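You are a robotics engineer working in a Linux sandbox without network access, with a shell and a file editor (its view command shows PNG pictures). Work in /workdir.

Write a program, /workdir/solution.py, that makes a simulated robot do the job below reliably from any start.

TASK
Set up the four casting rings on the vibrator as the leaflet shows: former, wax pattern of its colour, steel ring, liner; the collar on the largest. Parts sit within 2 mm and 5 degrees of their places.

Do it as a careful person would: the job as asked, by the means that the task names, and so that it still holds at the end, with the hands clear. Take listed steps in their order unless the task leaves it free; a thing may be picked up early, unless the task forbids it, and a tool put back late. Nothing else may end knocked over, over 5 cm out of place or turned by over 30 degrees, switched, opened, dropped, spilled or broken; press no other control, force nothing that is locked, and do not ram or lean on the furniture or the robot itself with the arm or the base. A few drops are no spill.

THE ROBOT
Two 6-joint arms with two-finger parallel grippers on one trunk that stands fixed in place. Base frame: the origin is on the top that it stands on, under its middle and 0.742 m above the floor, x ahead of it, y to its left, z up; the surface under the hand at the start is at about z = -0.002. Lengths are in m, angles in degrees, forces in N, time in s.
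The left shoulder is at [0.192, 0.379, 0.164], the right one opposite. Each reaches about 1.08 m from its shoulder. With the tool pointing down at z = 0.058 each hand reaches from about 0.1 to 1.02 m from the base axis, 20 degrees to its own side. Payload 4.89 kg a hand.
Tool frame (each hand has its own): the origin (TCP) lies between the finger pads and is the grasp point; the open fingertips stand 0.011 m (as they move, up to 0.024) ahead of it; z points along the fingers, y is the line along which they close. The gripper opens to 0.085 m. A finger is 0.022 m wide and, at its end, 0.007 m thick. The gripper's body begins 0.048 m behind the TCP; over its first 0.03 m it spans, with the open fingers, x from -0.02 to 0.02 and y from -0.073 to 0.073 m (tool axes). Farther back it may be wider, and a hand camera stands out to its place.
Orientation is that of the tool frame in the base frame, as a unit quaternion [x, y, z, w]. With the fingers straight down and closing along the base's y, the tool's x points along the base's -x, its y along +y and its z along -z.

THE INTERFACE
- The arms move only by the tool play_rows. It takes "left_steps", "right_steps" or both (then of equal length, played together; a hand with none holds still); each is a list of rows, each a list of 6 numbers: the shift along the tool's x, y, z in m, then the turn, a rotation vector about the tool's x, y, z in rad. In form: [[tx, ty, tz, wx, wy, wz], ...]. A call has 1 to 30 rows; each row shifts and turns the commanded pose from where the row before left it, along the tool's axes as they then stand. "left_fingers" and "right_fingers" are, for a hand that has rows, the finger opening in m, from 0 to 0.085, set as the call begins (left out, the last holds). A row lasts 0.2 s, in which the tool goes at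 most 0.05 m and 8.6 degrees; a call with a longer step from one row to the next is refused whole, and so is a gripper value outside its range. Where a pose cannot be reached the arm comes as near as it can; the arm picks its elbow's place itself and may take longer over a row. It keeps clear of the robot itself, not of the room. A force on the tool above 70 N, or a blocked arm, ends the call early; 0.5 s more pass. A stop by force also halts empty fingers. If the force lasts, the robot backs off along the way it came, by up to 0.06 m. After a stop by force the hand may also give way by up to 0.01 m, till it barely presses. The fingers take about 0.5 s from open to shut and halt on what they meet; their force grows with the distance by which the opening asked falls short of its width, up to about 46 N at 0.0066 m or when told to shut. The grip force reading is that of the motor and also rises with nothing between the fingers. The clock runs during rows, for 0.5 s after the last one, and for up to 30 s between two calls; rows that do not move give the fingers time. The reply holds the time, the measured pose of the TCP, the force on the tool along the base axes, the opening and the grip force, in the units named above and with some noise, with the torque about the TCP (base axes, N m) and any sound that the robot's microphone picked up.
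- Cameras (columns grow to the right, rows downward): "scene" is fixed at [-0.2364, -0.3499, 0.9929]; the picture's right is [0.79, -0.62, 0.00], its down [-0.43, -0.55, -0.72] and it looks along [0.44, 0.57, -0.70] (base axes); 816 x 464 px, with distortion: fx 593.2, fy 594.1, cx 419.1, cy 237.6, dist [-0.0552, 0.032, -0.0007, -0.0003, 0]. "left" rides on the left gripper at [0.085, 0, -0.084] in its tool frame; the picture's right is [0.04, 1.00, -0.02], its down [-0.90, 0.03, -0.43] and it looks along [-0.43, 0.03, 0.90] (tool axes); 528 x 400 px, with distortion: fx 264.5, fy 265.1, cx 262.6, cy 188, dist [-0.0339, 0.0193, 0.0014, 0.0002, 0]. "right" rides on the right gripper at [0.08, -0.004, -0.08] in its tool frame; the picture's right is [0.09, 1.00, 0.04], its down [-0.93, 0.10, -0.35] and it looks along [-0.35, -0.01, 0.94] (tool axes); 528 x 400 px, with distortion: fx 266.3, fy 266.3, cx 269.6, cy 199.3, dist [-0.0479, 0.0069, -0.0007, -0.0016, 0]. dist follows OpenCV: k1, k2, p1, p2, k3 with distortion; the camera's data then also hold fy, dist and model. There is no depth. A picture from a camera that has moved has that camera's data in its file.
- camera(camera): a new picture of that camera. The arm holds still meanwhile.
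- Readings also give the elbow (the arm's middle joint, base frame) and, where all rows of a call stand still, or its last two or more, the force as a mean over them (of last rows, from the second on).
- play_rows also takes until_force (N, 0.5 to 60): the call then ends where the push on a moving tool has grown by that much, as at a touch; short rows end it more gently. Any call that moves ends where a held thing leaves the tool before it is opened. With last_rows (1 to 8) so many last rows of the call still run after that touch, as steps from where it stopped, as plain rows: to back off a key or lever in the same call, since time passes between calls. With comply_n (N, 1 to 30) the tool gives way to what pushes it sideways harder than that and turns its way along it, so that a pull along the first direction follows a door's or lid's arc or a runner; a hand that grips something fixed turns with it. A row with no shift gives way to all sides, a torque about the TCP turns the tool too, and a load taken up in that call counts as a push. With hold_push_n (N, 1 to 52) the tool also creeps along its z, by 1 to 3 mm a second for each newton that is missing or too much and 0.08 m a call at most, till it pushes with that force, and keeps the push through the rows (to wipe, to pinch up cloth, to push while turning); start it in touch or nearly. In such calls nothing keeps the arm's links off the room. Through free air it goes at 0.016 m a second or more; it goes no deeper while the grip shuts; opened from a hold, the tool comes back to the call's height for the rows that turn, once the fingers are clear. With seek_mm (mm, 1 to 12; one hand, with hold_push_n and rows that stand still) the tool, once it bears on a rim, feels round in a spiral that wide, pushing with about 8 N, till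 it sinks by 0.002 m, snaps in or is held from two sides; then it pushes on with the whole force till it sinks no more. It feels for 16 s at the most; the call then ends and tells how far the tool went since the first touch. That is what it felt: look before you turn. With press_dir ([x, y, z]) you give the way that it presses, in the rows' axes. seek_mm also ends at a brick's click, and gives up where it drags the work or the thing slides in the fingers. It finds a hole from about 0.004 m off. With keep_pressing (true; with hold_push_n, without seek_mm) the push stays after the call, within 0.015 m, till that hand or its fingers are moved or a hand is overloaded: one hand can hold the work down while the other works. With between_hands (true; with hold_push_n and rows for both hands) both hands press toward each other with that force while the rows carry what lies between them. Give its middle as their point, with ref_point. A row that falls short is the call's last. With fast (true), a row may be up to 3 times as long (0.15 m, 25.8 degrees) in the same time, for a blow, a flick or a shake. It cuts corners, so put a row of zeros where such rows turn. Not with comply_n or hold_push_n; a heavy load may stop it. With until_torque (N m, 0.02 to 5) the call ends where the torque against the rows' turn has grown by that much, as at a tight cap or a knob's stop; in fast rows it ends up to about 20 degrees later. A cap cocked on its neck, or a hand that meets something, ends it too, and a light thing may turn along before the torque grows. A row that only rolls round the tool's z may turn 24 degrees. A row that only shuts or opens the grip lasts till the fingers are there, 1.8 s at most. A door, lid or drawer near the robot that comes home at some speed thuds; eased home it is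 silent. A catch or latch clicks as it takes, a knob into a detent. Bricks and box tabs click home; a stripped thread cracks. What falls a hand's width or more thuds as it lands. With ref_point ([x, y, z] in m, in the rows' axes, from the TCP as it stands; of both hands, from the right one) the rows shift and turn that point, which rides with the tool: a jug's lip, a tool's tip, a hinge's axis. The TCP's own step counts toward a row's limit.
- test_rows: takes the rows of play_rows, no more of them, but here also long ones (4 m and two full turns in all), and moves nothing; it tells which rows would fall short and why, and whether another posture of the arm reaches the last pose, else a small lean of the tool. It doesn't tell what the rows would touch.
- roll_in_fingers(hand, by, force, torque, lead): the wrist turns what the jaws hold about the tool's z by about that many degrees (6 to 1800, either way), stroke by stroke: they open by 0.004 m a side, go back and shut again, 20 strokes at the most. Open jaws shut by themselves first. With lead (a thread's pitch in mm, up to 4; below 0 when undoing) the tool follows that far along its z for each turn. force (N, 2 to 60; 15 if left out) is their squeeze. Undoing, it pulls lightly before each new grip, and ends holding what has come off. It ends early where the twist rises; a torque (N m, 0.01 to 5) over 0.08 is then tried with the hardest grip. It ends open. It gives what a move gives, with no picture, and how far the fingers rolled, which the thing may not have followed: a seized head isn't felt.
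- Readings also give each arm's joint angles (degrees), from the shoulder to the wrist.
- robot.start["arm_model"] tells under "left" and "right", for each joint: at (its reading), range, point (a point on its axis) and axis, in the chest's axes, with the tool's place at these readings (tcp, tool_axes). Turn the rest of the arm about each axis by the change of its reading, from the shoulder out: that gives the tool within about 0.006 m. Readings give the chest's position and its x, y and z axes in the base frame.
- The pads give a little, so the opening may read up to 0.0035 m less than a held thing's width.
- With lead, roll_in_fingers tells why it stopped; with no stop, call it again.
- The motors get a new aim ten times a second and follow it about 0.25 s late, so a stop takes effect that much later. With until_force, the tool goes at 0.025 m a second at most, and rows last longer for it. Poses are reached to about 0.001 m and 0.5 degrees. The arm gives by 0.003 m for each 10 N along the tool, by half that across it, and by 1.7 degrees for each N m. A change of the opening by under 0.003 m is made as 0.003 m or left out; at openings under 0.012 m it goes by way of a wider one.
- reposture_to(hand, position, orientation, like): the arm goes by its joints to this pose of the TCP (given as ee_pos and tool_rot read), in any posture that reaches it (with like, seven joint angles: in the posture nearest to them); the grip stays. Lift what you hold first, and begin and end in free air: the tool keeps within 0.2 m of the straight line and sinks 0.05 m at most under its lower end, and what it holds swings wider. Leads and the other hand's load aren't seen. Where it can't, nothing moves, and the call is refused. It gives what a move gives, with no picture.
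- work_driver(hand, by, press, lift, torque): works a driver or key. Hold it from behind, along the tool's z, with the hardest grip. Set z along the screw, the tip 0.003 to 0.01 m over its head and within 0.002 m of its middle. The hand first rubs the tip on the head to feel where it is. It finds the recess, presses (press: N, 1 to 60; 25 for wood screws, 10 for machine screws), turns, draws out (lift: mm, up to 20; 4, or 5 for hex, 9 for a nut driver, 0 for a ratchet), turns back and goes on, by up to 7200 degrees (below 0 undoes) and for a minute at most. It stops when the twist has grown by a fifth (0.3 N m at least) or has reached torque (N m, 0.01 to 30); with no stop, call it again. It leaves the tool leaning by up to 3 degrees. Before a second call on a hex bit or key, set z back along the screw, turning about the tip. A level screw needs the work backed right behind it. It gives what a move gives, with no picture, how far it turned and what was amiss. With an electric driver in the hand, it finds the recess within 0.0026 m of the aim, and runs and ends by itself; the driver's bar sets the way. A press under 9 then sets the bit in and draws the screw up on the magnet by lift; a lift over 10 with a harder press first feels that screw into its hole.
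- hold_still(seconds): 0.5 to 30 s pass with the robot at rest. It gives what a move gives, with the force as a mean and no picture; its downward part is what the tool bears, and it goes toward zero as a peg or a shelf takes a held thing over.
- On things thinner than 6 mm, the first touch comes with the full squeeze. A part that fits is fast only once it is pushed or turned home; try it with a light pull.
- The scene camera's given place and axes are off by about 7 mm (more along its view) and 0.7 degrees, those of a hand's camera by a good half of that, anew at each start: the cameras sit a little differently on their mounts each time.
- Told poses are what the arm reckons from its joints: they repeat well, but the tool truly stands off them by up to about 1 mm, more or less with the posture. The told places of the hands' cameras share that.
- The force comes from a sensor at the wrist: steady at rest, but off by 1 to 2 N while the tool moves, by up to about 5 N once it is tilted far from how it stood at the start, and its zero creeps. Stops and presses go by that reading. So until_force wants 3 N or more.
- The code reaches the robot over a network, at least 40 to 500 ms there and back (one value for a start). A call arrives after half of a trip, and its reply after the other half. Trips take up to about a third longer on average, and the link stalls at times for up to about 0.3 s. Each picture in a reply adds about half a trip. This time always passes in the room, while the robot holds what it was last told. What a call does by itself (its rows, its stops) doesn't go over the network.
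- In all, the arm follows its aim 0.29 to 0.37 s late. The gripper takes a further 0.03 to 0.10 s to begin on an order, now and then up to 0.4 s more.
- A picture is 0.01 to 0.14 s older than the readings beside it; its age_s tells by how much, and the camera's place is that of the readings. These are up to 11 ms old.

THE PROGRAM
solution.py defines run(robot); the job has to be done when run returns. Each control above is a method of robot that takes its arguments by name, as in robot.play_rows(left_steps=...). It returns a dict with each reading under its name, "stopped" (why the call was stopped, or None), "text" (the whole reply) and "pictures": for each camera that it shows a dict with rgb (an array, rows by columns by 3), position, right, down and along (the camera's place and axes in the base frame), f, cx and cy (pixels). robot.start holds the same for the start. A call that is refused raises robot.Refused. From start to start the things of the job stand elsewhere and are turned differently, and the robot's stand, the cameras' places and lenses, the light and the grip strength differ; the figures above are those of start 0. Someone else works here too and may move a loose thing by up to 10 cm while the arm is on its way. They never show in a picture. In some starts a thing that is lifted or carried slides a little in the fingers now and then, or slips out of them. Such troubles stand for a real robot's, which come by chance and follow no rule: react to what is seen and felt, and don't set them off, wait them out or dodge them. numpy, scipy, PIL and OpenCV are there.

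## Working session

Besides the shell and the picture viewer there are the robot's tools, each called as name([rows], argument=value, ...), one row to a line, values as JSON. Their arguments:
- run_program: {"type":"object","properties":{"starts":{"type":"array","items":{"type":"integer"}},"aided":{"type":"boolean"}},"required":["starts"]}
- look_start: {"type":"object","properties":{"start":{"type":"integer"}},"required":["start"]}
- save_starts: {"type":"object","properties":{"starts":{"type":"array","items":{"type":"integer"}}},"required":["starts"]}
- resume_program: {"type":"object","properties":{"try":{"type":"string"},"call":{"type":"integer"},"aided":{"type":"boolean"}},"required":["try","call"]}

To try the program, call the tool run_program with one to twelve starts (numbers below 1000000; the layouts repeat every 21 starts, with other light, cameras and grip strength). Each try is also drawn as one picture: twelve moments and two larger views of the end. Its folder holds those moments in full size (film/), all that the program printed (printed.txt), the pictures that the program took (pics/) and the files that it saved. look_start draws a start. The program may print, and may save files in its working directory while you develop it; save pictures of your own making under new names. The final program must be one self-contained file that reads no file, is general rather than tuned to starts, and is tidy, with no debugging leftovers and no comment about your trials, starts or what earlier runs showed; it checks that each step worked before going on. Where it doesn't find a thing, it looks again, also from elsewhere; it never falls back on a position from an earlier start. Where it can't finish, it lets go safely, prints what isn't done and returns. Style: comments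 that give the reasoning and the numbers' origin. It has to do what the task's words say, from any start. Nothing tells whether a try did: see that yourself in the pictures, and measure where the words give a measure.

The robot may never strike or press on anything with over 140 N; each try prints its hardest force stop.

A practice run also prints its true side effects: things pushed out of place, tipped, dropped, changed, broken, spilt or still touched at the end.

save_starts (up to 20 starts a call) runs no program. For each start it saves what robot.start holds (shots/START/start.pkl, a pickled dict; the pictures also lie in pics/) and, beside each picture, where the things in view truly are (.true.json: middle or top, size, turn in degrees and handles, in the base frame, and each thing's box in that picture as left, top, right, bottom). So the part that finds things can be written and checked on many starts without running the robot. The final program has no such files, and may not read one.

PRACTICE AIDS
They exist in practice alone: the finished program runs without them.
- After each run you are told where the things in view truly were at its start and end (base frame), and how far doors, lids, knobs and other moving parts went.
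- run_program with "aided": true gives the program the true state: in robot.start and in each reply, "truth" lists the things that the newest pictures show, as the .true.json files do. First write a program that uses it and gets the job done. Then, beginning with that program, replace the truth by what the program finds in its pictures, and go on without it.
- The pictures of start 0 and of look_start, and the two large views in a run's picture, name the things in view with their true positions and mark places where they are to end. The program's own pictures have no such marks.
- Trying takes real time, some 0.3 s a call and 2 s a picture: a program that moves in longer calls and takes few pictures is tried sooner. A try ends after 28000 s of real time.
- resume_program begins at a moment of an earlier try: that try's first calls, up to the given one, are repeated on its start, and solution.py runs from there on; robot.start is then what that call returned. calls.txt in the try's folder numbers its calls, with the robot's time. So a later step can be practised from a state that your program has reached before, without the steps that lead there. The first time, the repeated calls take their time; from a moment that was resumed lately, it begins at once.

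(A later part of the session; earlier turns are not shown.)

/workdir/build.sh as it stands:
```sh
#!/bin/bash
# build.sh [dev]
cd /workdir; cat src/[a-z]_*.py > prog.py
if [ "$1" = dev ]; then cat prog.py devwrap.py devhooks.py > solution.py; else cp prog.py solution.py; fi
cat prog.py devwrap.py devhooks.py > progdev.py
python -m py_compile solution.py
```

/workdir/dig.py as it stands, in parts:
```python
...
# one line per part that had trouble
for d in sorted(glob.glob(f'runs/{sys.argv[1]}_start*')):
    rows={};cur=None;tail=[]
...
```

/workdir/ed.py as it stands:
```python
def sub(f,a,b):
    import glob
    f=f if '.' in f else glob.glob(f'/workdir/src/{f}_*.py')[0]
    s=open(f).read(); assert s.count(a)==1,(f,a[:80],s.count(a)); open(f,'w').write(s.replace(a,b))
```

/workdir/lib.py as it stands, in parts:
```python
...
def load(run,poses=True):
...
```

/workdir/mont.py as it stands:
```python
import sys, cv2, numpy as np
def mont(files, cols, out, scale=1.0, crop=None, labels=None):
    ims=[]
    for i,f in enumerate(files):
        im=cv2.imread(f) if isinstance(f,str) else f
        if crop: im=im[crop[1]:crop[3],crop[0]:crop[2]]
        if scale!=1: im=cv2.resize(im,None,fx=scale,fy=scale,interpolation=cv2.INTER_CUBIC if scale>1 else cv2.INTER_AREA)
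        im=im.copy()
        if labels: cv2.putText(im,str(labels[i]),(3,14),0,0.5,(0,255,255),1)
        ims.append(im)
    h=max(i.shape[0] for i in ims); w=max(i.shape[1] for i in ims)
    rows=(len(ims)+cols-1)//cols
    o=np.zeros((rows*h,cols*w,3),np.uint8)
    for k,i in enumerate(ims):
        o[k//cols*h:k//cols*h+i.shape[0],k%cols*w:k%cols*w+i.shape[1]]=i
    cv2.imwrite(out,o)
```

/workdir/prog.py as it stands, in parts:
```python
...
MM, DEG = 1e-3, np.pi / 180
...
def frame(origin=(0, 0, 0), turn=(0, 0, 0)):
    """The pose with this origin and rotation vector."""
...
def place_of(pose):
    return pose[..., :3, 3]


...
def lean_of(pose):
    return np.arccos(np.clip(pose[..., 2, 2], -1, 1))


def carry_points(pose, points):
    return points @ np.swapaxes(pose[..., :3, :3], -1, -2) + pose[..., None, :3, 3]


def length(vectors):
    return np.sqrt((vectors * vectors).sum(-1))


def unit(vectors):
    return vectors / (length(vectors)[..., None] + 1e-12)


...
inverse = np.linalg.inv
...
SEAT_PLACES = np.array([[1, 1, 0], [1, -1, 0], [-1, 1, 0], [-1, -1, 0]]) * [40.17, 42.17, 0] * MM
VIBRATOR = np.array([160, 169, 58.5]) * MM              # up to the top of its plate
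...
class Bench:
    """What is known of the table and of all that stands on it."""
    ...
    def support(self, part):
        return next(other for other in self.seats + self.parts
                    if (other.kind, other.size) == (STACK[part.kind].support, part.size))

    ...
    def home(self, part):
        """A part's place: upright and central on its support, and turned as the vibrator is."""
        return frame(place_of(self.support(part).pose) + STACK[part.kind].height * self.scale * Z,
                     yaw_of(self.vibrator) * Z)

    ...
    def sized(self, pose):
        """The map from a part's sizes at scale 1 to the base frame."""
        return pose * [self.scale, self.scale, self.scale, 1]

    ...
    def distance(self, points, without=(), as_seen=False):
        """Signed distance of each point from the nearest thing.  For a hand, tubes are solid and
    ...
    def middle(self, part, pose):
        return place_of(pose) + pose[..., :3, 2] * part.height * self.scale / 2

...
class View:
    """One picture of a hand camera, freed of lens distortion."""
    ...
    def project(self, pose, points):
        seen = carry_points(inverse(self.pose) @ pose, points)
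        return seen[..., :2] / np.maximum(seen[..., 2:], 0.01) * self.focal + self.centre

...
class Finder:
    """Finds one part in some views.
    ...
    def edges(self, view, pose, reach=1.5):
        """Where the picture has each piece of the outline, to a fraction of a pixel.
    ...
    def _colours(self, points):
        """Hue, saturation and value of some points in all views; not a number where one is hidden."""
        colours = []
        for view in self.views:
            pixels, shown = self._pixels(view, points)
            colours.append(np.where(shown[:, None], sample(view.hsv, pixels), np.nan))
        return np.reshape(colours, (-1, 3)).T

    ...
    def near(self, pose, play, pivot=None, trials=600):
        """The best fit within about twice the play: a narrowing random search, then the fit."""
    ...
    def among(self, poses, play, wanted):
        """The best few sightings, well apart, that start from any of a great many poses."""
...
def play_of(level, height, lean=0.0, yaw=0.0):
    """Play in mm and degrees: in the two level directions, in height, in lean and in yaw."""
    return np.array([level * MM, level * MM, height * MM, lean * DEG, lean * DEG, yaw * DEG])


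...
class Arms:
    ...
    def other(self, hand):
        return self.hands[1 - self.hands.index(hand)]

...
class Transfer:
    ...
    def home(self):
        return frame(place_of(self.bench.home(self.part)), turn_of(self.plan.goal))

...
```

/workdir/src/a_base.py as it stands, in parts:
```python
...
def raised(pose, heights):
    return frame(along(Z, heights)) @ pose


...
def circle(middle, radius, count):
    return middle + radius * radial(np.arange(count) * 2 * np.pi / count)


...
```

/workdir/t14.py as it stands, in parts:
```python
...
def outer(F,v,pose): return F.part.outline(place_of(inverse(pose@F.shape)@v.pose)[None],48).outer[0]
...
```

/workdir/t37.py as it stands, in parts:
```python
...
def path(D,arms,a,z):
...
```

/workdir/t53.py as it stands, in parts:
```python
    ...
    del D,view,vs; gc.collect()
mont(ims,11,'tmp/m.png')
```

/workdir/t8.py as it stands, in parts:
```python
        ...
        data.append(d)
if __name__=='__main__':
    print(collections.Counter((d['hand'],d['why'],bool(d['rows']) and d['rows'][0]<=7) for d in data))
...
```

```bash
cd /workdir && ls runs/028_start210 runs/028_start210/film | head -30; ls runs/028_start210/pics | tail -4; cat $(ls runs/028_start210/pics/*.json | tail -1) | head -c 700; echo; tail -3 runs/028_start210/calls.txt | cut -c1-250; cat lib.py
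```

```text
runs/028_start210:
calls.txt
film
film.png
pics
printed.txt
solution.py

runs/028_start210/film:
00_0s.png
01_44s.png
02_84s.png
03_141s.png
04_232s.png
05_325s.png
06_458s.png
07_629s.png
08_827s.png
09_1019s.png
10_1193s.png
11_1387s.png
868_left.json
868_left.png
872_left.json
872_left.png
{"position": [0.4206, 0.2856, 0.2643], "right": [-0.6357, -0.7703, 0.0508], "down": [-0.6609, 0.577, 0.4799], "along": [-0.3989, 0.2716, -0.8758], "f": 309.3, "cx": 270.2, "cy": 193.4, "fy": 309.1, "dist": [-0.047, 0.0004, 0.0004, 0.0005, 0], "model": "radial", "age_s": 0.045}
815 1375.8 s test_rows
816 1383.8 s play_rows
817 1386.4 s play_rows
from progdev import *
import pickle,time,sys,glob
from mont import mont
class FakeRobot:
    def __init__(s,start): s.start=start
def load(run,poses=True):
    D=pickle.load(open(f'runs/{run}/log.pkl','rb')); b=Bench(); arms=Arms(FakeRobot(D['start']),b); H={h.name:h for h in arms.hands}
    for n,(m,o) in D['hands'].items(): H[n].mount,H[n].offset,H[n].calibrated=m,o,True
    B=D['bench']; b.scale,b.table,b.vibrator=B['scale'],B['table'],B['vibrator']; b.stand_box('vibrator',place_of(b.vibrator),VIBRATOR)
    for p in b.seats+(b.parts if poses else []): p.pose=B['poses'][p.name]
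    for p in b.parts: p.first_pose=D.get('first',{}).get(p.name)
    b.fence_in()
    shots=[]; last=D['start']
    for i,(n,kw,o) in enumerate(D['calls']):
        if n=='camera': shots.append((i,kw['camera'],o,last))
        elif n!='test_rows' and isinstance(o,dict): last=o
    def view(k):
        i,h,o,last=shots[k]; H[h].link.readings=last; v=View(o['pictures'][h],H[h]); v.tool=H[h].pose; v.truth={t['name']:t for t in o.get('truth',[])}; return v
    D['shots']=shots
    return D,b,arms,view
def tname(p):
    return {'former':f'{p.colour} rubber former','pattern':f'{p.colour} wax pattern','ring':f'{SIZES[p.size]} casting ring','liner':f'{SIZES[p.size]} ring liner','collar':'orange overflow collar'}.get(p.kind)
def draw(F,v,pose,half=40,size=240,label=''):
    e=F.edges(v,pose); c=v.project(pose@F.shape,F.part.height*.6*Z[None])[0].round(); k=size/(2*half)
    M=np.array([[k,0,size/2-k*c[0]],[0,k,size/2-k*c[1]]])
    im=cv2.warpAffine(v.rgb[...,::-1].copy(),M,(size,size),flags=cv2.INTER_CUBIC).clip(0,255).astype(np.uint8)
    if e:
        m=v.project(pose@F.shape,e.points); r=((m-e.pixels)*e.normals).sum(1)
        for q,d,x in zip(m,e.doubt,r):
            cv2.circle(im,tuple(np.int32(np.round(M@[*q,1]))),1,(0,0,0) if np.isinf(d) else (255,255,255) if abs(x)<.6 else (255,0,255),-1)
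    cv2.putText(im,label,(3,14),0,.45,(0,255,255),1)
    return im
def refit(D,b,view,f):
    for p in b.parts+b.seats: p.pose=f['poses'][p.name]
    b.boxes=f['boxes'] if isinstance(f['boxes'],dict) else dict(enumerate(f['boxes'])); part=next(p for p in b.parts+b.seats if p.name==f['part'])
    F=Finder(b,part,[view(k) for k in range(f['view']-f['n']+1,f['view']+1)]); F.shape=f['shape']; return F

def restore(D,b,f):
    for p in b.parts+b.seats: p.pose=f['poses'][p.name]; p.first_pose=D['first'][p.name]
    for p in b.parts: p.lost,p.placed=f['flags'][p.name]
    b.boxes=dict(f['boxes']); return next(p for p in b.parts if p.name==f['part'])
def layout(st):
    B=pickle.load(open('tmp/layouts.pkl','rb'))[st]; b=Bench(); arms=Arms(FakeRobot(pickle.load(open(f'shots/{st%21}/start.pkl','rb'))),b)
    for h in arms.hands: h.calibrated=True
    b.scale,b.table,b.vibrator=B['scale'],B['table'],B['vibrator']; b.stand_box('vibrator',place_of(b.vibrator),VIBRATOR)
    for p in b.seats+b.parts:
        p.pose=p.first_pose=B['poses'][p.name]; p.lost=False
        if st==16 and p.name=='mini yellow pattern': p.pose=p.first_pose=frame([.302,.592,.003],yaw_of(b.vibrator)*Z)
        if p.kind=='pattern': b.stand_box(p.name,place_of(p.pose),RACK_PIECE)
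    b.fence_in()
    return b,arms
def case(name):
    C=pickle.load(open(f'tmp/case_{name}.pkl','rb')); b=Bench(); arms=Arms(FakeRobot(C['start']),b)
    for h in arms.hands: h.calibrated=True
    b.scale,b.table,b.vibrator=C['scale'],C['table'],C['vibrator']; p=restore(C,b,C); b.fence_in(); arms.resting=lambda h:h is not arms.hands[0]
    return b,arms,p
def show(arms,p,o): return [(round(float(c),1),pl.hand.name[0],round(pl.width*1e3),round(180-lean_of(pl.grip)/DEG),round(pl.pinch[0]*1e3),next(arms.ways(pl.hand,raised(ends_of(pl)[0],.015),raised(ends_of(pl)[1],.02),arms.balls(pl.width,p,pl.grip),p),None) is not None) for c,pl in sorted(o,key=lambda o:o[0])[:2]]
```

View /workdir/runs/028_start220/film.png

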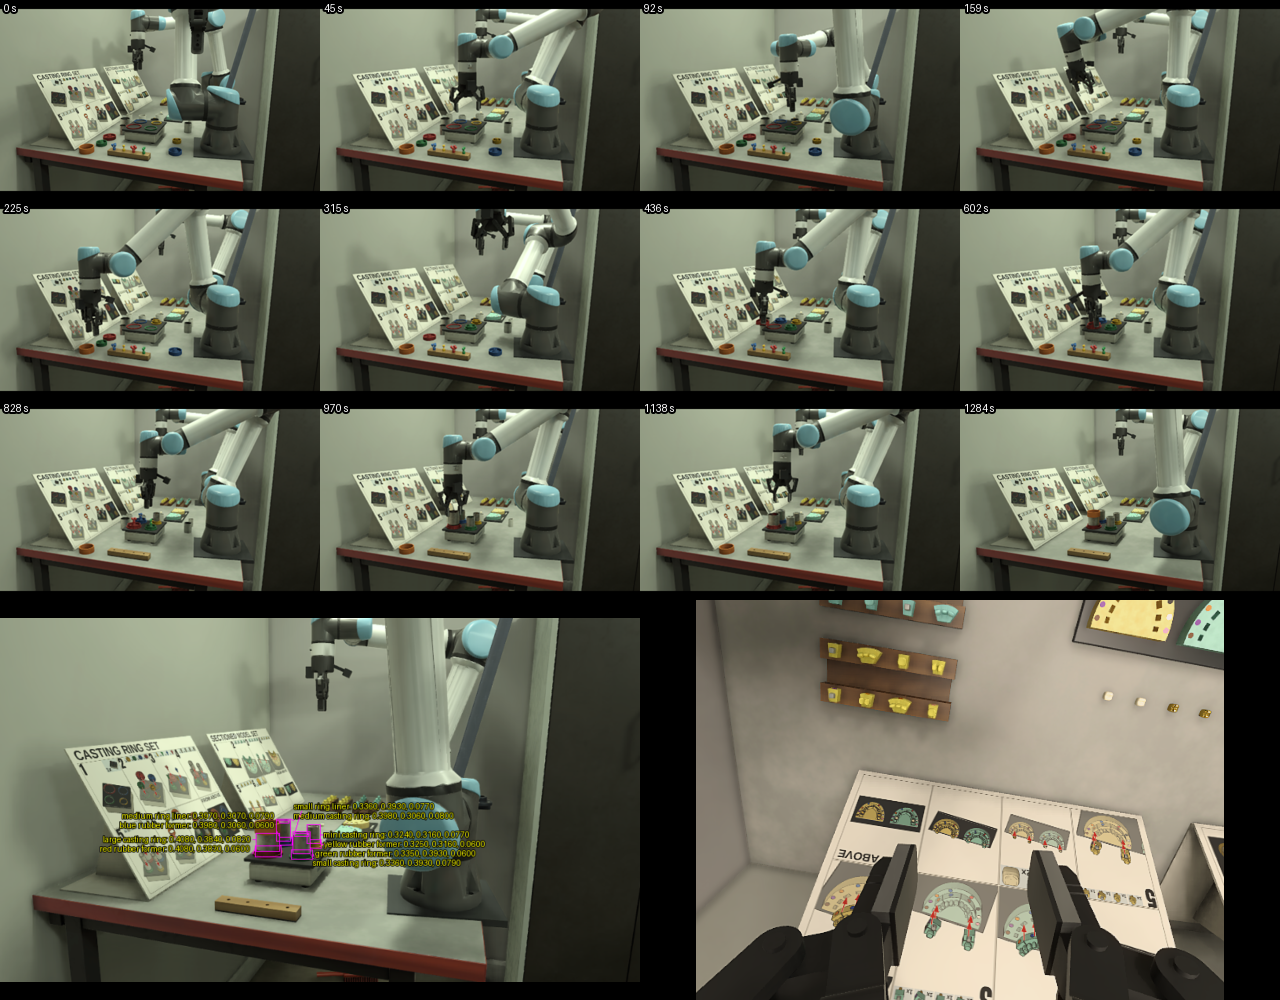

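```bash
cd /workdir && cat > fin.py <<'EOF'
# fin.py NNN : crops of the last pictures of a clean run + independent collar measurement (relative to red seat)
import sys,glob,json,re
from prog import *
class H:
    offset=np.eye(4); mount=np.eye(4); calibrated=False
    def blocks(s): return []
tiles=[]
for d in sorted(glob.glob(f'runs/{sys.argv[1]}_start*')):
    fs=sorted(glob.glob(d+'/pics/*.json'),key=lambda f:int(re.search(r'(\d+)_\w+\.json',f).group(1)))[-3:]
    h=H(); vs=[]
    for f in fs:
        p=json.load(open(f)); p['rgb']=cv2.imread(f[:-4]+'png')[...,::-1]; vs.append(View(p,h))
    # the point that all three look at
    A=np.zeros((3,3)); r=np.zeros(3)
    for v in vs:
        s=v.told[:3,:3]@unit(Z-.12*Y); P=np.eye(3)-np.outer(s,s); A+=P; r+=P@place_of(v.told)
    c=np.linalg.solve(A,r); v=vs[1]; q=v.project(np.eye(4),c[None])[0]; half=v.focal[0]*.095/length(c-place_of(v.told)); k=150/half
    im=cv2.warpAffine(v.rgb[...,::-1].copy(),np.array([[k,0,150-k*q[0]],[0,k,165-k*q[1]]]),(300,300),flags=cv2.INTER_CUBIC).clip(0,255).astype(np.uint8)
    cv2.putText(im,d.split('start')[1],(3,16),0,.6,(0,255,255),2); tiles.append(im)
while len(tiles)%4: tiles.append(tiles[0]*0)
cv2.imwrite('tmp/m.png',np.vstack([np.hstack(tiles[i:i+4]) for i in range(0,len(tiles),4)]))
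EOF
OMP_NUM_THREADS=1 python fin.py 028
```

```text
(no output)
```

View /workdir/tmp/m.png

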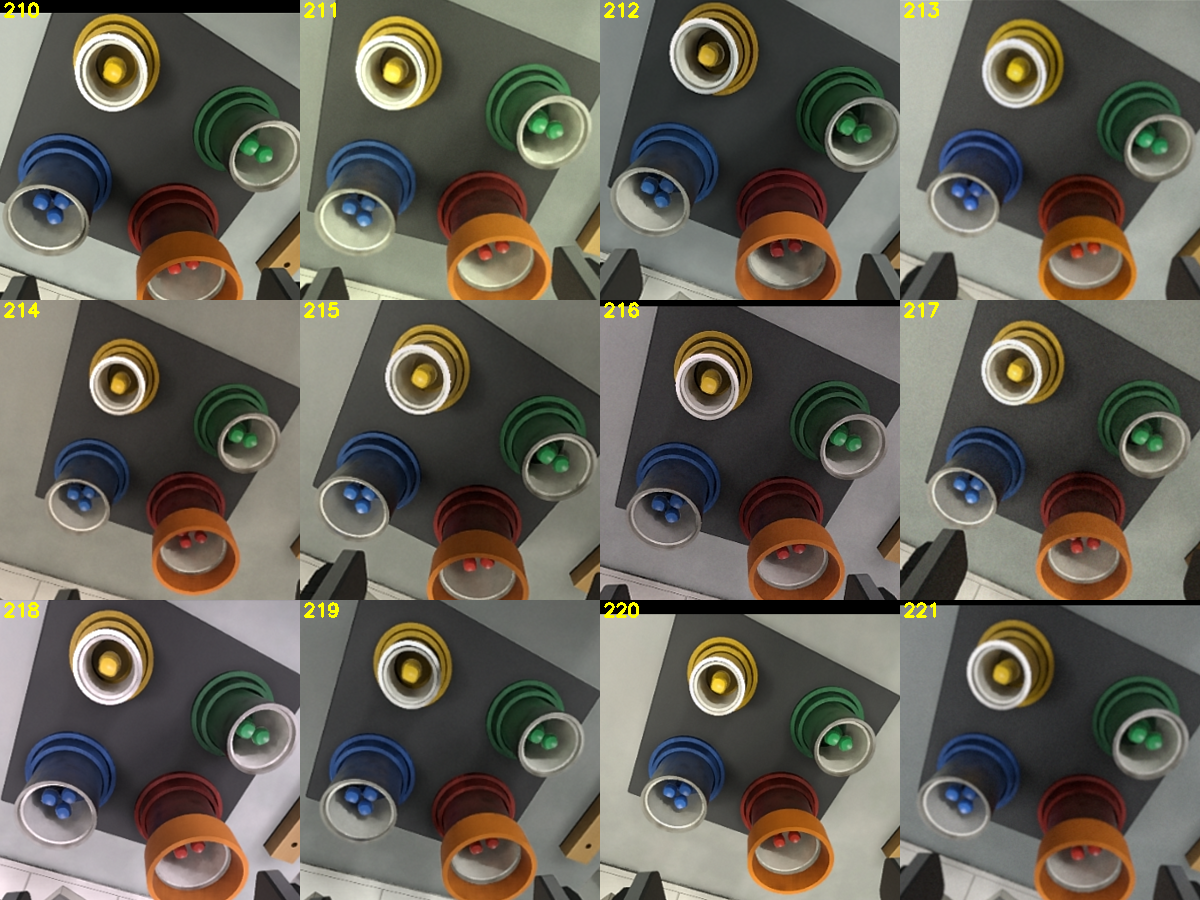

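```bash
cd /workdir && cat > fin2.py <<'EOF'
import sys,glob,json,re
from prog import *
class H:
    offset=np.eye(4); mount=np.eye(4); calibrated=False
    def blocks(s): return []
def measure(d,red,yellow,z):
    fs=sorted(glob.glob(d+'/pics/*.json'),key=lambda f:int(re.search(r'(\d+)_\w+\.json',f).group(1)))[-3:]
    h=H(); vs=[]
    for f in fs:
        p=json.load(open(f)); p['rgb']=cv2.imread(f[:-4]+'png')[...,::-1]; vs.append(View(p,h))
    b=Bench(); red,yellow=np.array([*red,0])*MM,np.array([*yellow,0])*MM; dv=red-yellow; s0=length(dv)/length(2*SEAT_PLACES[0])
    yaw=np.arctan2(dv[1],dv[0])-np.arctan2(*SEAT_PLACES[0][1::-1]); t0=z*MM-(58.5+5.6+27)*MM*s0
    b.vibrator=frame((red+yellow)/2,yaw*Z); P=carry_points(b.vibrator,SEAT_PLACES*s0)[:,:2]
    rings=sorted([p for p in b.parts if p.kind=='ring'],key=lambda p:p.size); col=b.parts[-1]; found=[]
    def res(u):
        h.mount=frame(u[:3]*MM,u[3:6]*MM); b.scale=s0+u[6]*MM; b.table=t0+u[7]*MM
        for k in range(4):
            b.seats[k].pose=frame([*(P[k]+u[8+2*k:10+2*k]*MM),b.table+VIBRATOR[2]*b.scale])
            rings[k].pose=frame([*u[16+2*k:18+2*k]*MM,5.6*MM*b.scale])@b.seats[k].pose
        return np.concatenate([u[:16]/15,u[16:]/.5]+[((v.project(b.sized(p.pose),e.points)-e.pixels)*e.normals).sum(1)/e.doubt for v,p,e in found])
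    u=np.zeros(24); res(u)
    for play,n,things in ((play_of(4,3),1500,b.seats),(play_of(1.5,1),400,b.seats+rings[1:]),(play_of(.4,.4),60,b.seats+rings[1:]),(play_of(.2,.2),20,b.seats+rings)):
        new=[]
        for v in vs:
            for p in things:
                F=Finder(b,p,[v]); s=F.near(p.pose,play,trials=n)
                if s.match>.3 and (e:=F.edges(v,s.pose)): new.append((v,p,e))
        found[:]=new; u=least_squares(res,u,loss='cauchy').x; res(u); h.calibrated=True; col.pose=b.home(col)
    s=Finder(b,col,vs).near(b.home(col),play_of(2,3,4),trials=1500); m=inverse(b.home(col))@s.pose
    print(d[-3:],f'scale {b.scale:.3f} n {len(found)} collar match {s.match:.2f} offset {length(b.middle(col,m)[:2])/MM:.1f} mm, height {m[2,3]/MM:+.1f} mm, lean {lean_of(m)/DEG:.1f}')
for line in sys.stdin:
    a=list(map(int,line.split())); measure(f'runs/{sys.argv[1]}_start{a[0]}',a[1:3],a[3:5],a[5])
EOF
OMP_NUM_THREADS=1 python fin2.py 028 <<'EOF'
210 409 361 312 284 94
211 402 421 311 336 93
212 389 393 300 314 86
213 385 374 295 297 88
214 401 404 318 331 81
215 377 287 284 211 86
216 387 400 305 321 85
217 393 403 309 325 89
218 386 376 292 298 90
219 414 384 322 310 88
220 408 383 325 316 82
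221 377 432 291 349 92
EOF
```

```text
210 scale 1.299 n 21 collar match 0.95 offset 1.8 mm, height -0.1 mm, lean 0.1
211 scale 1.063 n 21 collar match 0.97 offset 0.3 mm, height -0.4 mm, lean 0.4
212 scale 1.019 n 21 collar match 0.90 offset 1.0 mm, height -0.2 mm, lean 0.2
213 scale 1.323 n 21 collar match 0.96 offset 1.2 mm, height -0.4 mm, lean 0.3
214 scale 0.951 n 20 collar match 0.97 offset 0.7 mm, height -0.4 mm, lean 0.2
215 scale 1.031 n 19 collar match 0.98 offset 0.8 mm, height -0.2 mm, lean 0.0
216 scale 0.967 n 21 collar match 0.92 offset 0.4 mm, height -0.0 mm, lean 0.0
217 scale 0.988 n 20 collar match 0.96 offset 0.9 mm, height -0.2 mm, lean 0.2
218 scale 0.897 n 21 collar match 0.97 offset 0.5 mm, height -0.2 mm, lean 0.2
219 scale 1.016 n 21 collar match 0.96 offset 0.6 mm, height -0.3 mm, lean 0.1
220 scale 0.703 n 21 collar match 0.95 offset 0.8 mm, height -0.2 mm, lean 0.3
221 scale 1.026 n 20 collar match 0.97 offset 1.4 mm, height -0.3 mm, lean 0.2
```

```bash
cd /workdir && sed -i 's/b.scale=s0+u\[6\]\*MM/b.scale=s0/; s/u\[:16\]\/15,/u[:8]\/15,u[8:16]\/1.,/' fin2.py && cat > tmp/t028.txt <<'EOF'
210 409 361 312 284 94
211 402 421 311 336 93
212 389 393 300 314 86
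213 385 374 295 297 88
214 401 404 318 331 81
215 377 287 284 211 86
216 387 400 305 321 85
217 393 403 309 325 89
218 386 376 292 298 90
219 414 384 322 310 88
220 408 383 325 316 82
221 377 432 291 349 92
EOF
sed -i 's/lean {lean_of(m)\/DEG:.1f}/lean {lean_of(m)\/DEG:.1f}; from seat {((b.middle(col,s.pose)-place_of(b.seats[0].pose))[:2]\/MM).round(1)} ring from seat {u[16:18].round(1)}/' fin2.py; OMP_NUM_THREADS=1 python fin2.py 028 < tmp/t028.txt
```

```text
210 scale 1.063 n 21 collar match 0.96 offset 1.4 mm, height +0.0 mm, lean 0.2; from seat [1. 1.] ring from seat [ 0. -0.]
211 scale 1.069 n 21 collar match 0.97 offset 0.3 mm, height -0.4 mm, lean 0.4; from seat [0.3 0.1] ring from seat [-0.  0.]
212 scale 1.022 n 21 collar match 0.88 offset 1.0 mm, height -0.3 mm, lean 0.3; from seat [ 1.  -0.2] ring from seat [ 0. -0.]
213 scale 1.017 n 21 collar match 0.96 offset 0.9 mm, height -0.3 mm, lean 0.3; from seat [ 0.8 -0.6] ring from seat [ 0. -0.]
214 scale 0.949 n 20 collar match 0.97 offset 0.7 mm, height -0.4 mm, lean 0.2; from seat [0.5 0.4] ring from seat [ 0. -0.]
215 scale 1.031 n 19 collar match 0.98 offset 0.9 mm, height -0.2 mm, lean 0.1; from seat [ 0.9 -0. ] ring from seat [0. 0.]
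216 scale 0.978 n 21 collar match 0.92 offset 0.4 mm, height -0.0 mm, lean 0.0; from seat [ 0.4 -0.2] ring from seat [-0.  0.]
217 scale 0.984 n 20 collar match 0.96 offset 0.9 mm, height -0.2 mm, lean 0.2; from seat [0.8 0.4] ring from seat [-0. -0.]
218 scale 1.049 n 21 collar match 0.96 offset 0.5 mm, height -0.3 mm, lean 0.2; from seat [ 0.4 -0.3] ring from seat [-0.  0.]
219 scale 1.014 n 21 collar match 0.96 offset 0.6 mm, height -0.3 mm, lean 0.1; from seat [ 0.6 -0.3] ring from seat [ 0. -0.]
220 scale 0.916 n 21 collar match 0.95 offset 1.0 mm, height -0.3 mm, lean 0.3; from seat [-0.  1.] ring from seat [-0. -0.]
221 scale 1.026 n 20 collar match 0.97 offset 1.4 mm, height -0.3 mm, lean 0.3; from seat [1.3 0.5] ring from seat [-0. -0.]
```

```bash
cd /workdir && cp solution.py final_028.py && cat > t60.py <<'EOF'
import sys,glob,json,re
from prog import *
class H:
    offset=np.eye(4); mount=np.eye(4); calibrated=False
    def blocks(s): return []
def pics(d): return sorted(glob.glob(d+'/pics/*.json'),key=lambda f:int(re.search(r'(\d+)_\w+\.json',f).group(1)))
def tile(f,c,r=.045,n=200):
    p=json.load(open(f)); p['rgb']=cv2.imread(f[:-4]+'png')[...,::-1]; v=View(p,H()); q=v.project(np.eye(4),c[None])[0]
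    k=n/2/(v.focal[0]*r/length(c-place_of(v.told)))
    im=cv2.warpAffine(v.rgb[...,::-1].copy(),np.array([[k,0,n/2-k*q[0]],[0,k,n/2-k*q[1]]]),(n,n),flags=cv2.INTER_CUBIC).clip(0,255).astype(np.uint8)
    cv2.putText(im,f.split('start')[1][:3]+' '+f.split('/')[-1][:-5],(3,14),0,.45,(0,255,255),1); return im
if __name__=='__main__':
  rows=[]
  for s,c in ((212,(383,308,115)),(216,(383,317,112)),(217,(388,320,116))):
    c=np.array(c)*MM; fs=pics(f'runs/028_start{s}'); P=np.array([json.load(open(f))['position'] for f in fs])
    print(s,[(fs[i].split('/')[-1][:-5].replace('_left','l').replace('_right','r'),int(length(P[i]-c)*1e3),int(P[i,2]*1e3)) for i in range(len(fs)-(66 if s==216 else 45),len(fs)-16)])
EOF
OMP_NUM_THREADS=1 python t60.py | tr -d "'," 
```

```text
212 [(584l 191 233) (588l 173 238) (602l 214 192) (606l 228 160) (614l 186 272) (627l 201 258) (632l 179 262) (640l 191 184) (644l 163 151) (652l 229 267) (664l 245 249) (668l 222 253) (676l 151 187) (680l 177 153) (688l 166 273) (697l 161 250) (702l 163 270) (714l 161 250) (718l 151 256) (724l 183 292) (728l 185 292) (732l 185 293) (737l 132 227) (741l 134 227) (745l 134 227) (750l 186 258) (754l 181 259) (758l 144 258) (767l 213 189)]
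216 [(555r 135 237) (567l 106 185) (571l 79 159) (579l 176 253) (587l 168 197) (591l 189 233) (595l 163 237) (604l 221 183) (608l 169 149) (616l 160 258) (628l 143 243) (632l 150 249) (640l 161 186) (644l 122 152) (652l 208 265) (665l 227 247) (669l 201 251) (677l 230 188) (681l 262 153) (689l 163 270) (701l 160 250) (705l 149 255) (711l 191 294) (715l 186 293) (719l 189 294) (723l 134 224) (728l 133 223) (732l 134 224) (737l 139 208) (741l 228 209) (745l 164 208) (750l 190 260) (754l 180 260) (759l 150 260) (768l 144 251) (772l 134 219) (781l 212 284) (785l 250 283) (789l 277 283) (793l 278 283) (797l 258 284) (802l 223 284) (806l 199 284) (810l 187 294) (814l 188 293) (818l 191 294) (822l 134 225) (826l 134 225) (830l 134 224) (838l 204 189)]
217 [(643l 147 251) (649l 88 196) (654l 121 231) (658l 132 236) (667l 194 182) (671l 155 149) (679l 148 257) (691l 142 243) (695l 139 247) (703l 217 184) (707l 210 151) (717l 172 263) (729l 168 246) (733l 161 250) (741l 161 186) (745l 174 153) (754l 161 268) (765l 152 248) (769l 148 253) (775l 186 298) (779l 192 298) (783l 190 298) (787l 166 256) (792l 165 256) (796l 133 227) (801l 187 265) (805l 187 265) (809l 149 264) (817l 222 188)]
```

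```bash
cd /workdir && OMP_NUM_THREADS=1 python - <<'EOF'
from t60 import *
rows=[]
for s,c,ns in ((212,(383,308,112),(714,718,737,741,745)),(216,(383,317,110),(701,705,723,728,732)),(216,(383,317,110),(768,772,822,826,830)),(217,(388,320,113),(765,769,787,792,796))):
    rows.append(np.hstack([tile(f'runs/028_start{s}/pics/{n}_left.json',np.array(c)*MM,.036) for n in ns]))
cv2.imwrite('tmp/m.png',np.vstack(rows))
EOF
```

```text
(no output)
```

View /workdir/tmp/m.png

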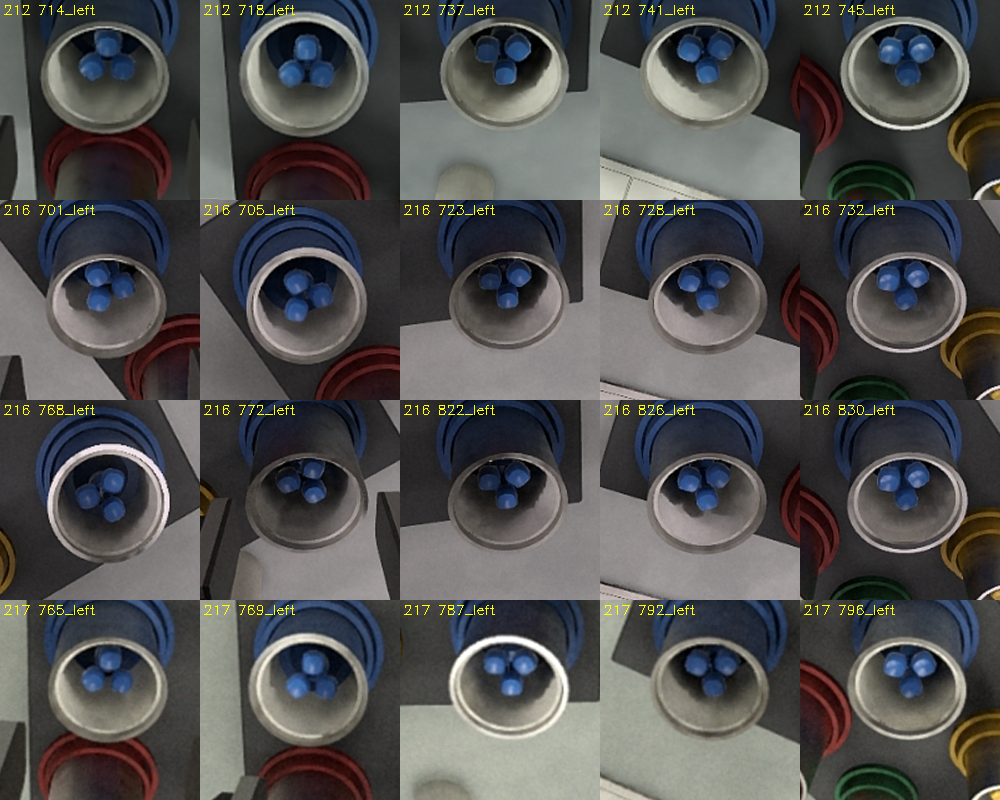

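```bash
cd /workdir && python - <<'EOF'
s=open('fin2.py').read()
s=s.replace("def measure(d,red,yellow,z):","def measure(d,red,yellow,z,quiet=False):").replace("    s=Finder(b,col,vs)","    if quiet: return b,h\n    s=Finder(b,col,vs)").replace("for line in sys.stdin:","for line in sys.stdin if __name__=='__main__' else ():")
open('fin2.py','w').write(s)
EOF
cat > t61.py <<'EOF'
from fin2 import *
import pickle,os
T={int(l.split()[0]):list(map(int,l.split()[1:])) for l in open('tmp/t028.txt')}
def state(s):
    f=f'tmp/st028_{s}.pkl'
    if not os.path.exists(f):
        a=T[s]; b,h=measure(f'runs/028_start{s}',a[:2],a[2:4],a[4],True); pickle.dump((b.scale,b.table,b.vibrator,[p.pose for p in b.seats],h.mount),open(f,'wb'))
    b=Bench(); h=H(); h.calibrated=True; b.scale,b.table,b.vibrator,ps,h.mount=pickle.load(open(f,'rb'))
    for p,q in zip(b.seats,ps): p.pose=q
    for p in b.parts[:-1]: p.pose=b.home(p); p.placed=True; p.lost=False
    def view(n):
        f=f'runs/028_start{s}/pics/{n:03d}_left.json'; p=json.load(open(f)); p['rgb']=cv2.imread(f[:-4]+'png')[...,::-1]; return View(p,h)
    return b,view
if __name__=='__main__':
  for s,groups in ((212,[(714,718),(737,741,745)]),(216,[(701,705),(723,728,732),(822,826,830)]),(217,[(765,769),(787,792,796)])):
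    b,view=state(s); part=next(p for p in b.parts if p.name=='medium white liner')
    for g in groups:
        views=[view(n) for n in g]; finder,home=Finder(b,part,views),b.home(part)
        pose,match,_=Finder(b,b.support(part),views).near(home,play_of(0.6,.3)); b.support(part).pose=pose
        hi=finder.among(raised(pose,np.arange(10,55)*MM),play_of(0.3,0.5),1)[0]
        out=[]
        for dz in (3,4,5,7):
            d=finder._colours(carry_points(pose@finder.shape,circle((part.height-dz*MM)*Z,part.radius-part.wall,24)))[1]
            out.append((dz,int((d>.26).sum()),int(np.isfinite(d).sum()),float(np.nanmedian(d).round(2))))
        print(s,g,f'ring {match:.2f} higher {hi.match:.2f} +{(hi.pose[2,3]-home[2,3])/MM:.1f}',out)
EOF
OMP_NUM_THREADS=1 python t61.py | sed 's/\(0\.[0-9][0-9]\)[0-9]*/\1/g'
```

```text
212 (714, 718) ring 0.54 higher 0.33 +8.2 [(3, 0, 43, 0.07), (4, 0, 41, 0.07), (5, 0, 41, 0.07), (7, 0, 39, 0.07)]
212 (737, 741, 745) ring 0.50 higher 0.42 +8.3 [(3, 0, 61, 0.07), (4, 0, 56, 0.07), (5, 0, 54, 0.07), (7, 0, 50, 0.07)]
216 (701, 705) ring 0.63 higher 0.44 +8.2 [(3, 0, 43, 0.02), (4, 0, 41, 0.02), (5, 0, 41, 0.02), (7, 0, 36, 0.02)]
216 (723, 728, 732) ring 0.40 higher 0.08 +44.5 [(3, 0, 54, 0.05), (4, 0, 51, 0.05), (5, 0, 50, 0.03), (7, 0, 45, 0.03)]
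216 (822, 826, 830) ring 0.57 higher 0.12 +44.4 [(3, 0, 55, 0.03), (4, 0, 51, 0.05), (5, 0, 50, 0.03), (7, 0, 45, 0.03)]
217 (765, 769) ring 0.63 higher 0.34 +7.8 [(3, 0, 44, 0.03), (4, 0, 42, 0.03), (5, 0, 40, 0.03), (7, 0, 35, 0.03)]
217 (787, 792, 796) ring 0.51 higher 0.12 +46.1 [(3, 0, 55, 0.05), (4, 0, 51, 0.05), (5, 0, 49, 0.05), (7, 0, 45, 0.05)]
```

```bash
cd /workdir && cat > t62.py <<'EOF'
from t61 import *
for s,groups in ((212,[(714,718)]),(216,[(701,705),(723,728,732)]),(217,[(765,769)])):
    b,view=state(s); part=next(p for p in b.parts if p.name=='medium white liner'); ring=b.support(part)
    for g in groups:
        views=[view(n) for n in g]; finder=Finder(b,part,views); part.pose=None
        true=Finder(b,ring,views).near(b.home(ring),play_of(0.6,.3)).pose; out=[]
        for up in (None,0,10,15):
            part.pose=None if up is None else raised(true,up*MM); ms=[];hs=[]
            for d in [(0,0,0),(.6,0,0),(-.6,0,0),(0,.6,0),(0,-.6,0),(0,0,.4),(0,0,-.4)]:
                home=frame(np.array(d)*MM)@true; ring.pose=home
                pose,match,_=Finder(b,ring,views).near(home,play_of(0.4,0)); ms.append(match)
                if up==10:
                    hi=finder.among(raised(pose,np.arange(10,55)*MM),play_of(0.3,0.5),1)[0]; hs.append(f'{hi.match:.2f}@{(hi.pose[2,3]-home[2,3])/MM:.1f}')
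            out.append(f'up {up}: ring {min(ms):.2f}-{max(ms):.2f} '+' '.join(hs))
        print(s,g,' | '.join(out))
EOF
OMP_NUM_THREADS=1 python t62.py; grep -B7 "liner: it does not sit right" runs/027_start128/out.txt runs/02[0-5]_start*/out.txt runs/019*/out.txt | grep "see \|sit right" | cut -c6-150 | head -40
```

```text
212 (714, 718) up None: ring 0.52-0.59  | up 0: ring 0.52-0.59  | up 10: ring 0.42-0.51 0.36@8.1 0.36@8.1 0.35@8.1 0.35@8.0 0.35@8.3 0.35@8.1 0.37@8.1 | up 15: ring 0.42-0.50 
216 (701, 705) up None: ring 0.60-0.66  | up 0: ring 0.60-0.66  | up 10: ring 0.42-0.49 0.43@8.4 0.43@8.4 0.42@8.5 0.42@8.4 0.43@8.5 0.40@8.3 0.44@8.6 | up 15: ring 0.42-0.48 
216 (723, 728, 732) up None: ring 0.40-0.46  | up 0: ring 0.40-0.46  | up 10: ring 0.31-0.38 0.12@44.7 0.12@44.7 0.09@44.6 0.11@44.6 0.09@45.1 0.09@44.5 0.10@45.6 | up 15: ring 0.32-0.39 
217 (765, 769) up None: ring 0.58-0.67  | up 0: ring 0.58-0.67  | up 10: ring 0.33-0.46 0.34@7.8 0.34@7.8 0.34@7.9 0.34@7.7 0.36@8.0 0.33@7.9 0.37@7.9 | up 15: ring 0.33-0.44 
027_start128/out.txt-  see  v77 liner m 0.95 [0.2 0.3 0. ][0. 0. 0.] T[-0.6 -0.1  0.3] tilt 0 yaw -12.0
027_start128/out.txt-  see  v77 liner m 0.91 [-0.1 -0.1  0. ][0. 0. 0.] T[-0.5  0.1  0.3] tilt 0 yaw -12.0
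027_start128/out.txt-  see  v78 ring m 0.84 [ 0.2 -0.2 -0. ][0. 0. 0.] T[-0.  -0.5 -0.2] tilt 0 yaw 6.0
027_start128/out.txt-  see  v80 ring m 0.25 [ 0.5  0.6 -0. ][0. 0. 0.] T[-0.5 -0.1 -0.2] tilt 0 yaw 7.0
027_start128/out.txt:The large white liner: it does not sit right.
023_start109/out.txt-  see  v207 liner m 0.99 [0.1 0.1 0. ][ 0.  0. -0.] T[0.  0.8 0.7] tilt 0 yaw -22.0
023_start109/out.txt-  see  v207 liner m 0.97 [-0.1 -0.   0. ][ 0.  0. -0.] T[0.1 0.8 0.7] tilt 0 yaw -22.0
023_start109/out.txt-  see  v208 ring m 0.92 [-0.1 -0.1  0. ][ 0.  0. -0.] T[-1.1  0.2  0.6] tilt 0 yaw 4.0
023_start109/out.txt-  see  v210 ring m 0.23 [0.2 0.6 0. ][ 0.  0. -0.] T[-0.3 -0.4  0.6] tilt 0 yaw 3.0
023_start109/out.txt:The small white liner: it does not sit right.
```

```bash
cd /workdir && python - <<'EOF'
from ed import sub
sub('b', '''        return (self.distance(points + rays, [part], as_seen=True) < 0).any(0)
''', '''        unknown = [other for other in self.parts if other.lost]
        return (self.distance(points + rays, [part] + unknown, as_seen=True) < 0).any(0)
''')
sub('f', '''    if part.kind == "liner":
        # Its rim hardly''', '''    part.lost = True                                    # till it is seen, its last pose counts for nothing
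    if part.kind == "liner":
        # Its rim hardly''')
EOF
bash build.sh; OMP_NUM_THREADS=1 python - <<'EOF'
from t60 import *
c=np.array([408,383,62])*MM; fs=pics('runs/028_start220'); P=np.array([json.load(open(f))['position'] for f in fs])
print(' '.join(f"{fs[i].split('/')[-1][:5]}:{int(length(P[i]-c)*1e3)},{int(P[i,2]*1e3)}" for i in range(48,100)))
EOF
```

```text
268_l:217,262 276_l:175,117 281_l:165,83 289_l:165,175 296_l:159,122 300_l:175,157 304_l:166,162 312_l:115,154 317_l:67,117 325_l:126,184 332_l:127,162 338_l:117,173 347_l:117,173 356_l:116,173 367_l:123,181 376_l:122,180 386_l:123,181 396_l:123,181 411_l:280,297 415_l:253,296 419_l:248,297 423_l:154,145 427_l:92,146 432_l:193,146 437_l:205,263 441_l:235,262 445_l:217,263 455_l:188,184 459_l:189,119 467_l:124,182 474_l:126,157 478_l:154,192 482_l:142,197 490_l:208,172 494_l:211,150 509_l:192,201 515_l:204,174 519_l:225,209 523_l:203,214 532_l:205,177 536_l:184,149 544_l:150,207 551_l:118,180 555_l:153,215 559_l:161,220 567_l:202,177 571_l:194,149 585_l:169,209 591_l:163,181 595_l:191,216 600_l:181,221 608_l:239,177
```

```bash
cd /workdir && OMP_NUM_THREADS=1 python - <<'EOF'
from t60 import *
c=np.array([408,383,72])*MM; o=np.array([512,394,6])*MM
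L=[(317,o),(325,c),(332,c),(338,c),(356,c),(367,c),(396,c),(427,o),(467,c),(474,c)]
t=[tile(f'runs/028_start220/pics/{n}_left.json',p,.06,220) for n,p in L]
cv2.imwrite('tmp/m.png',np.vstack([np.hstack(t[:5]),np.hstack(t[5:])]))
EOF
```

```text
(no output)
```

View /workdir/tmp/m.png

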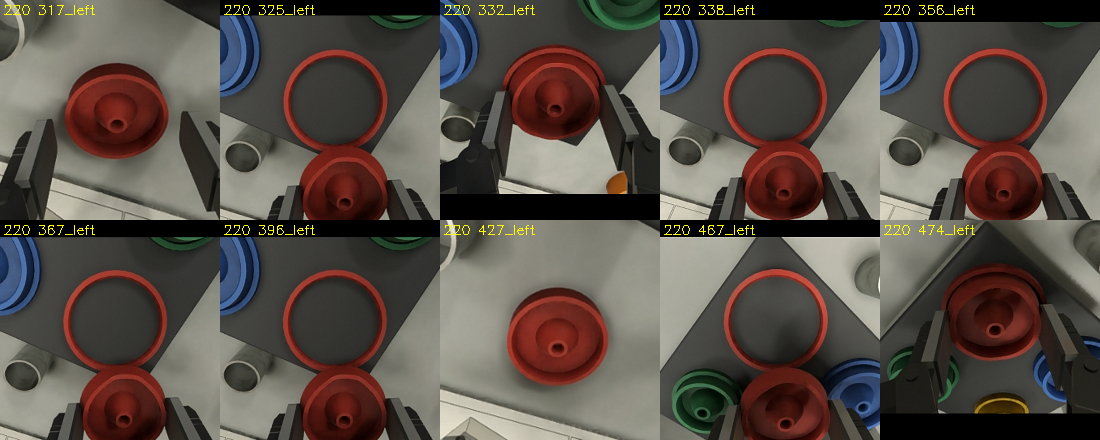

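```bash
cd /workdir && bash build.sh && cp -r src src_029 && diff final_028.py solution.py; cp solution.py final_029.py; awk 'length>120' solution.py | wc -l
```

```text
391c391,392
<         return (self.distance(points + rays, [part], as_seen=True) < 0).any(0)
---
>         unknown = [other for other in self.parts if other.lost]
>         return (self.distance(points + rays, [part] + unknown, as_seen=True) < 0).any(0)
1090a1092
>     part.lost = True                                    # till it is seen, its last pose counts for nothing
0
```

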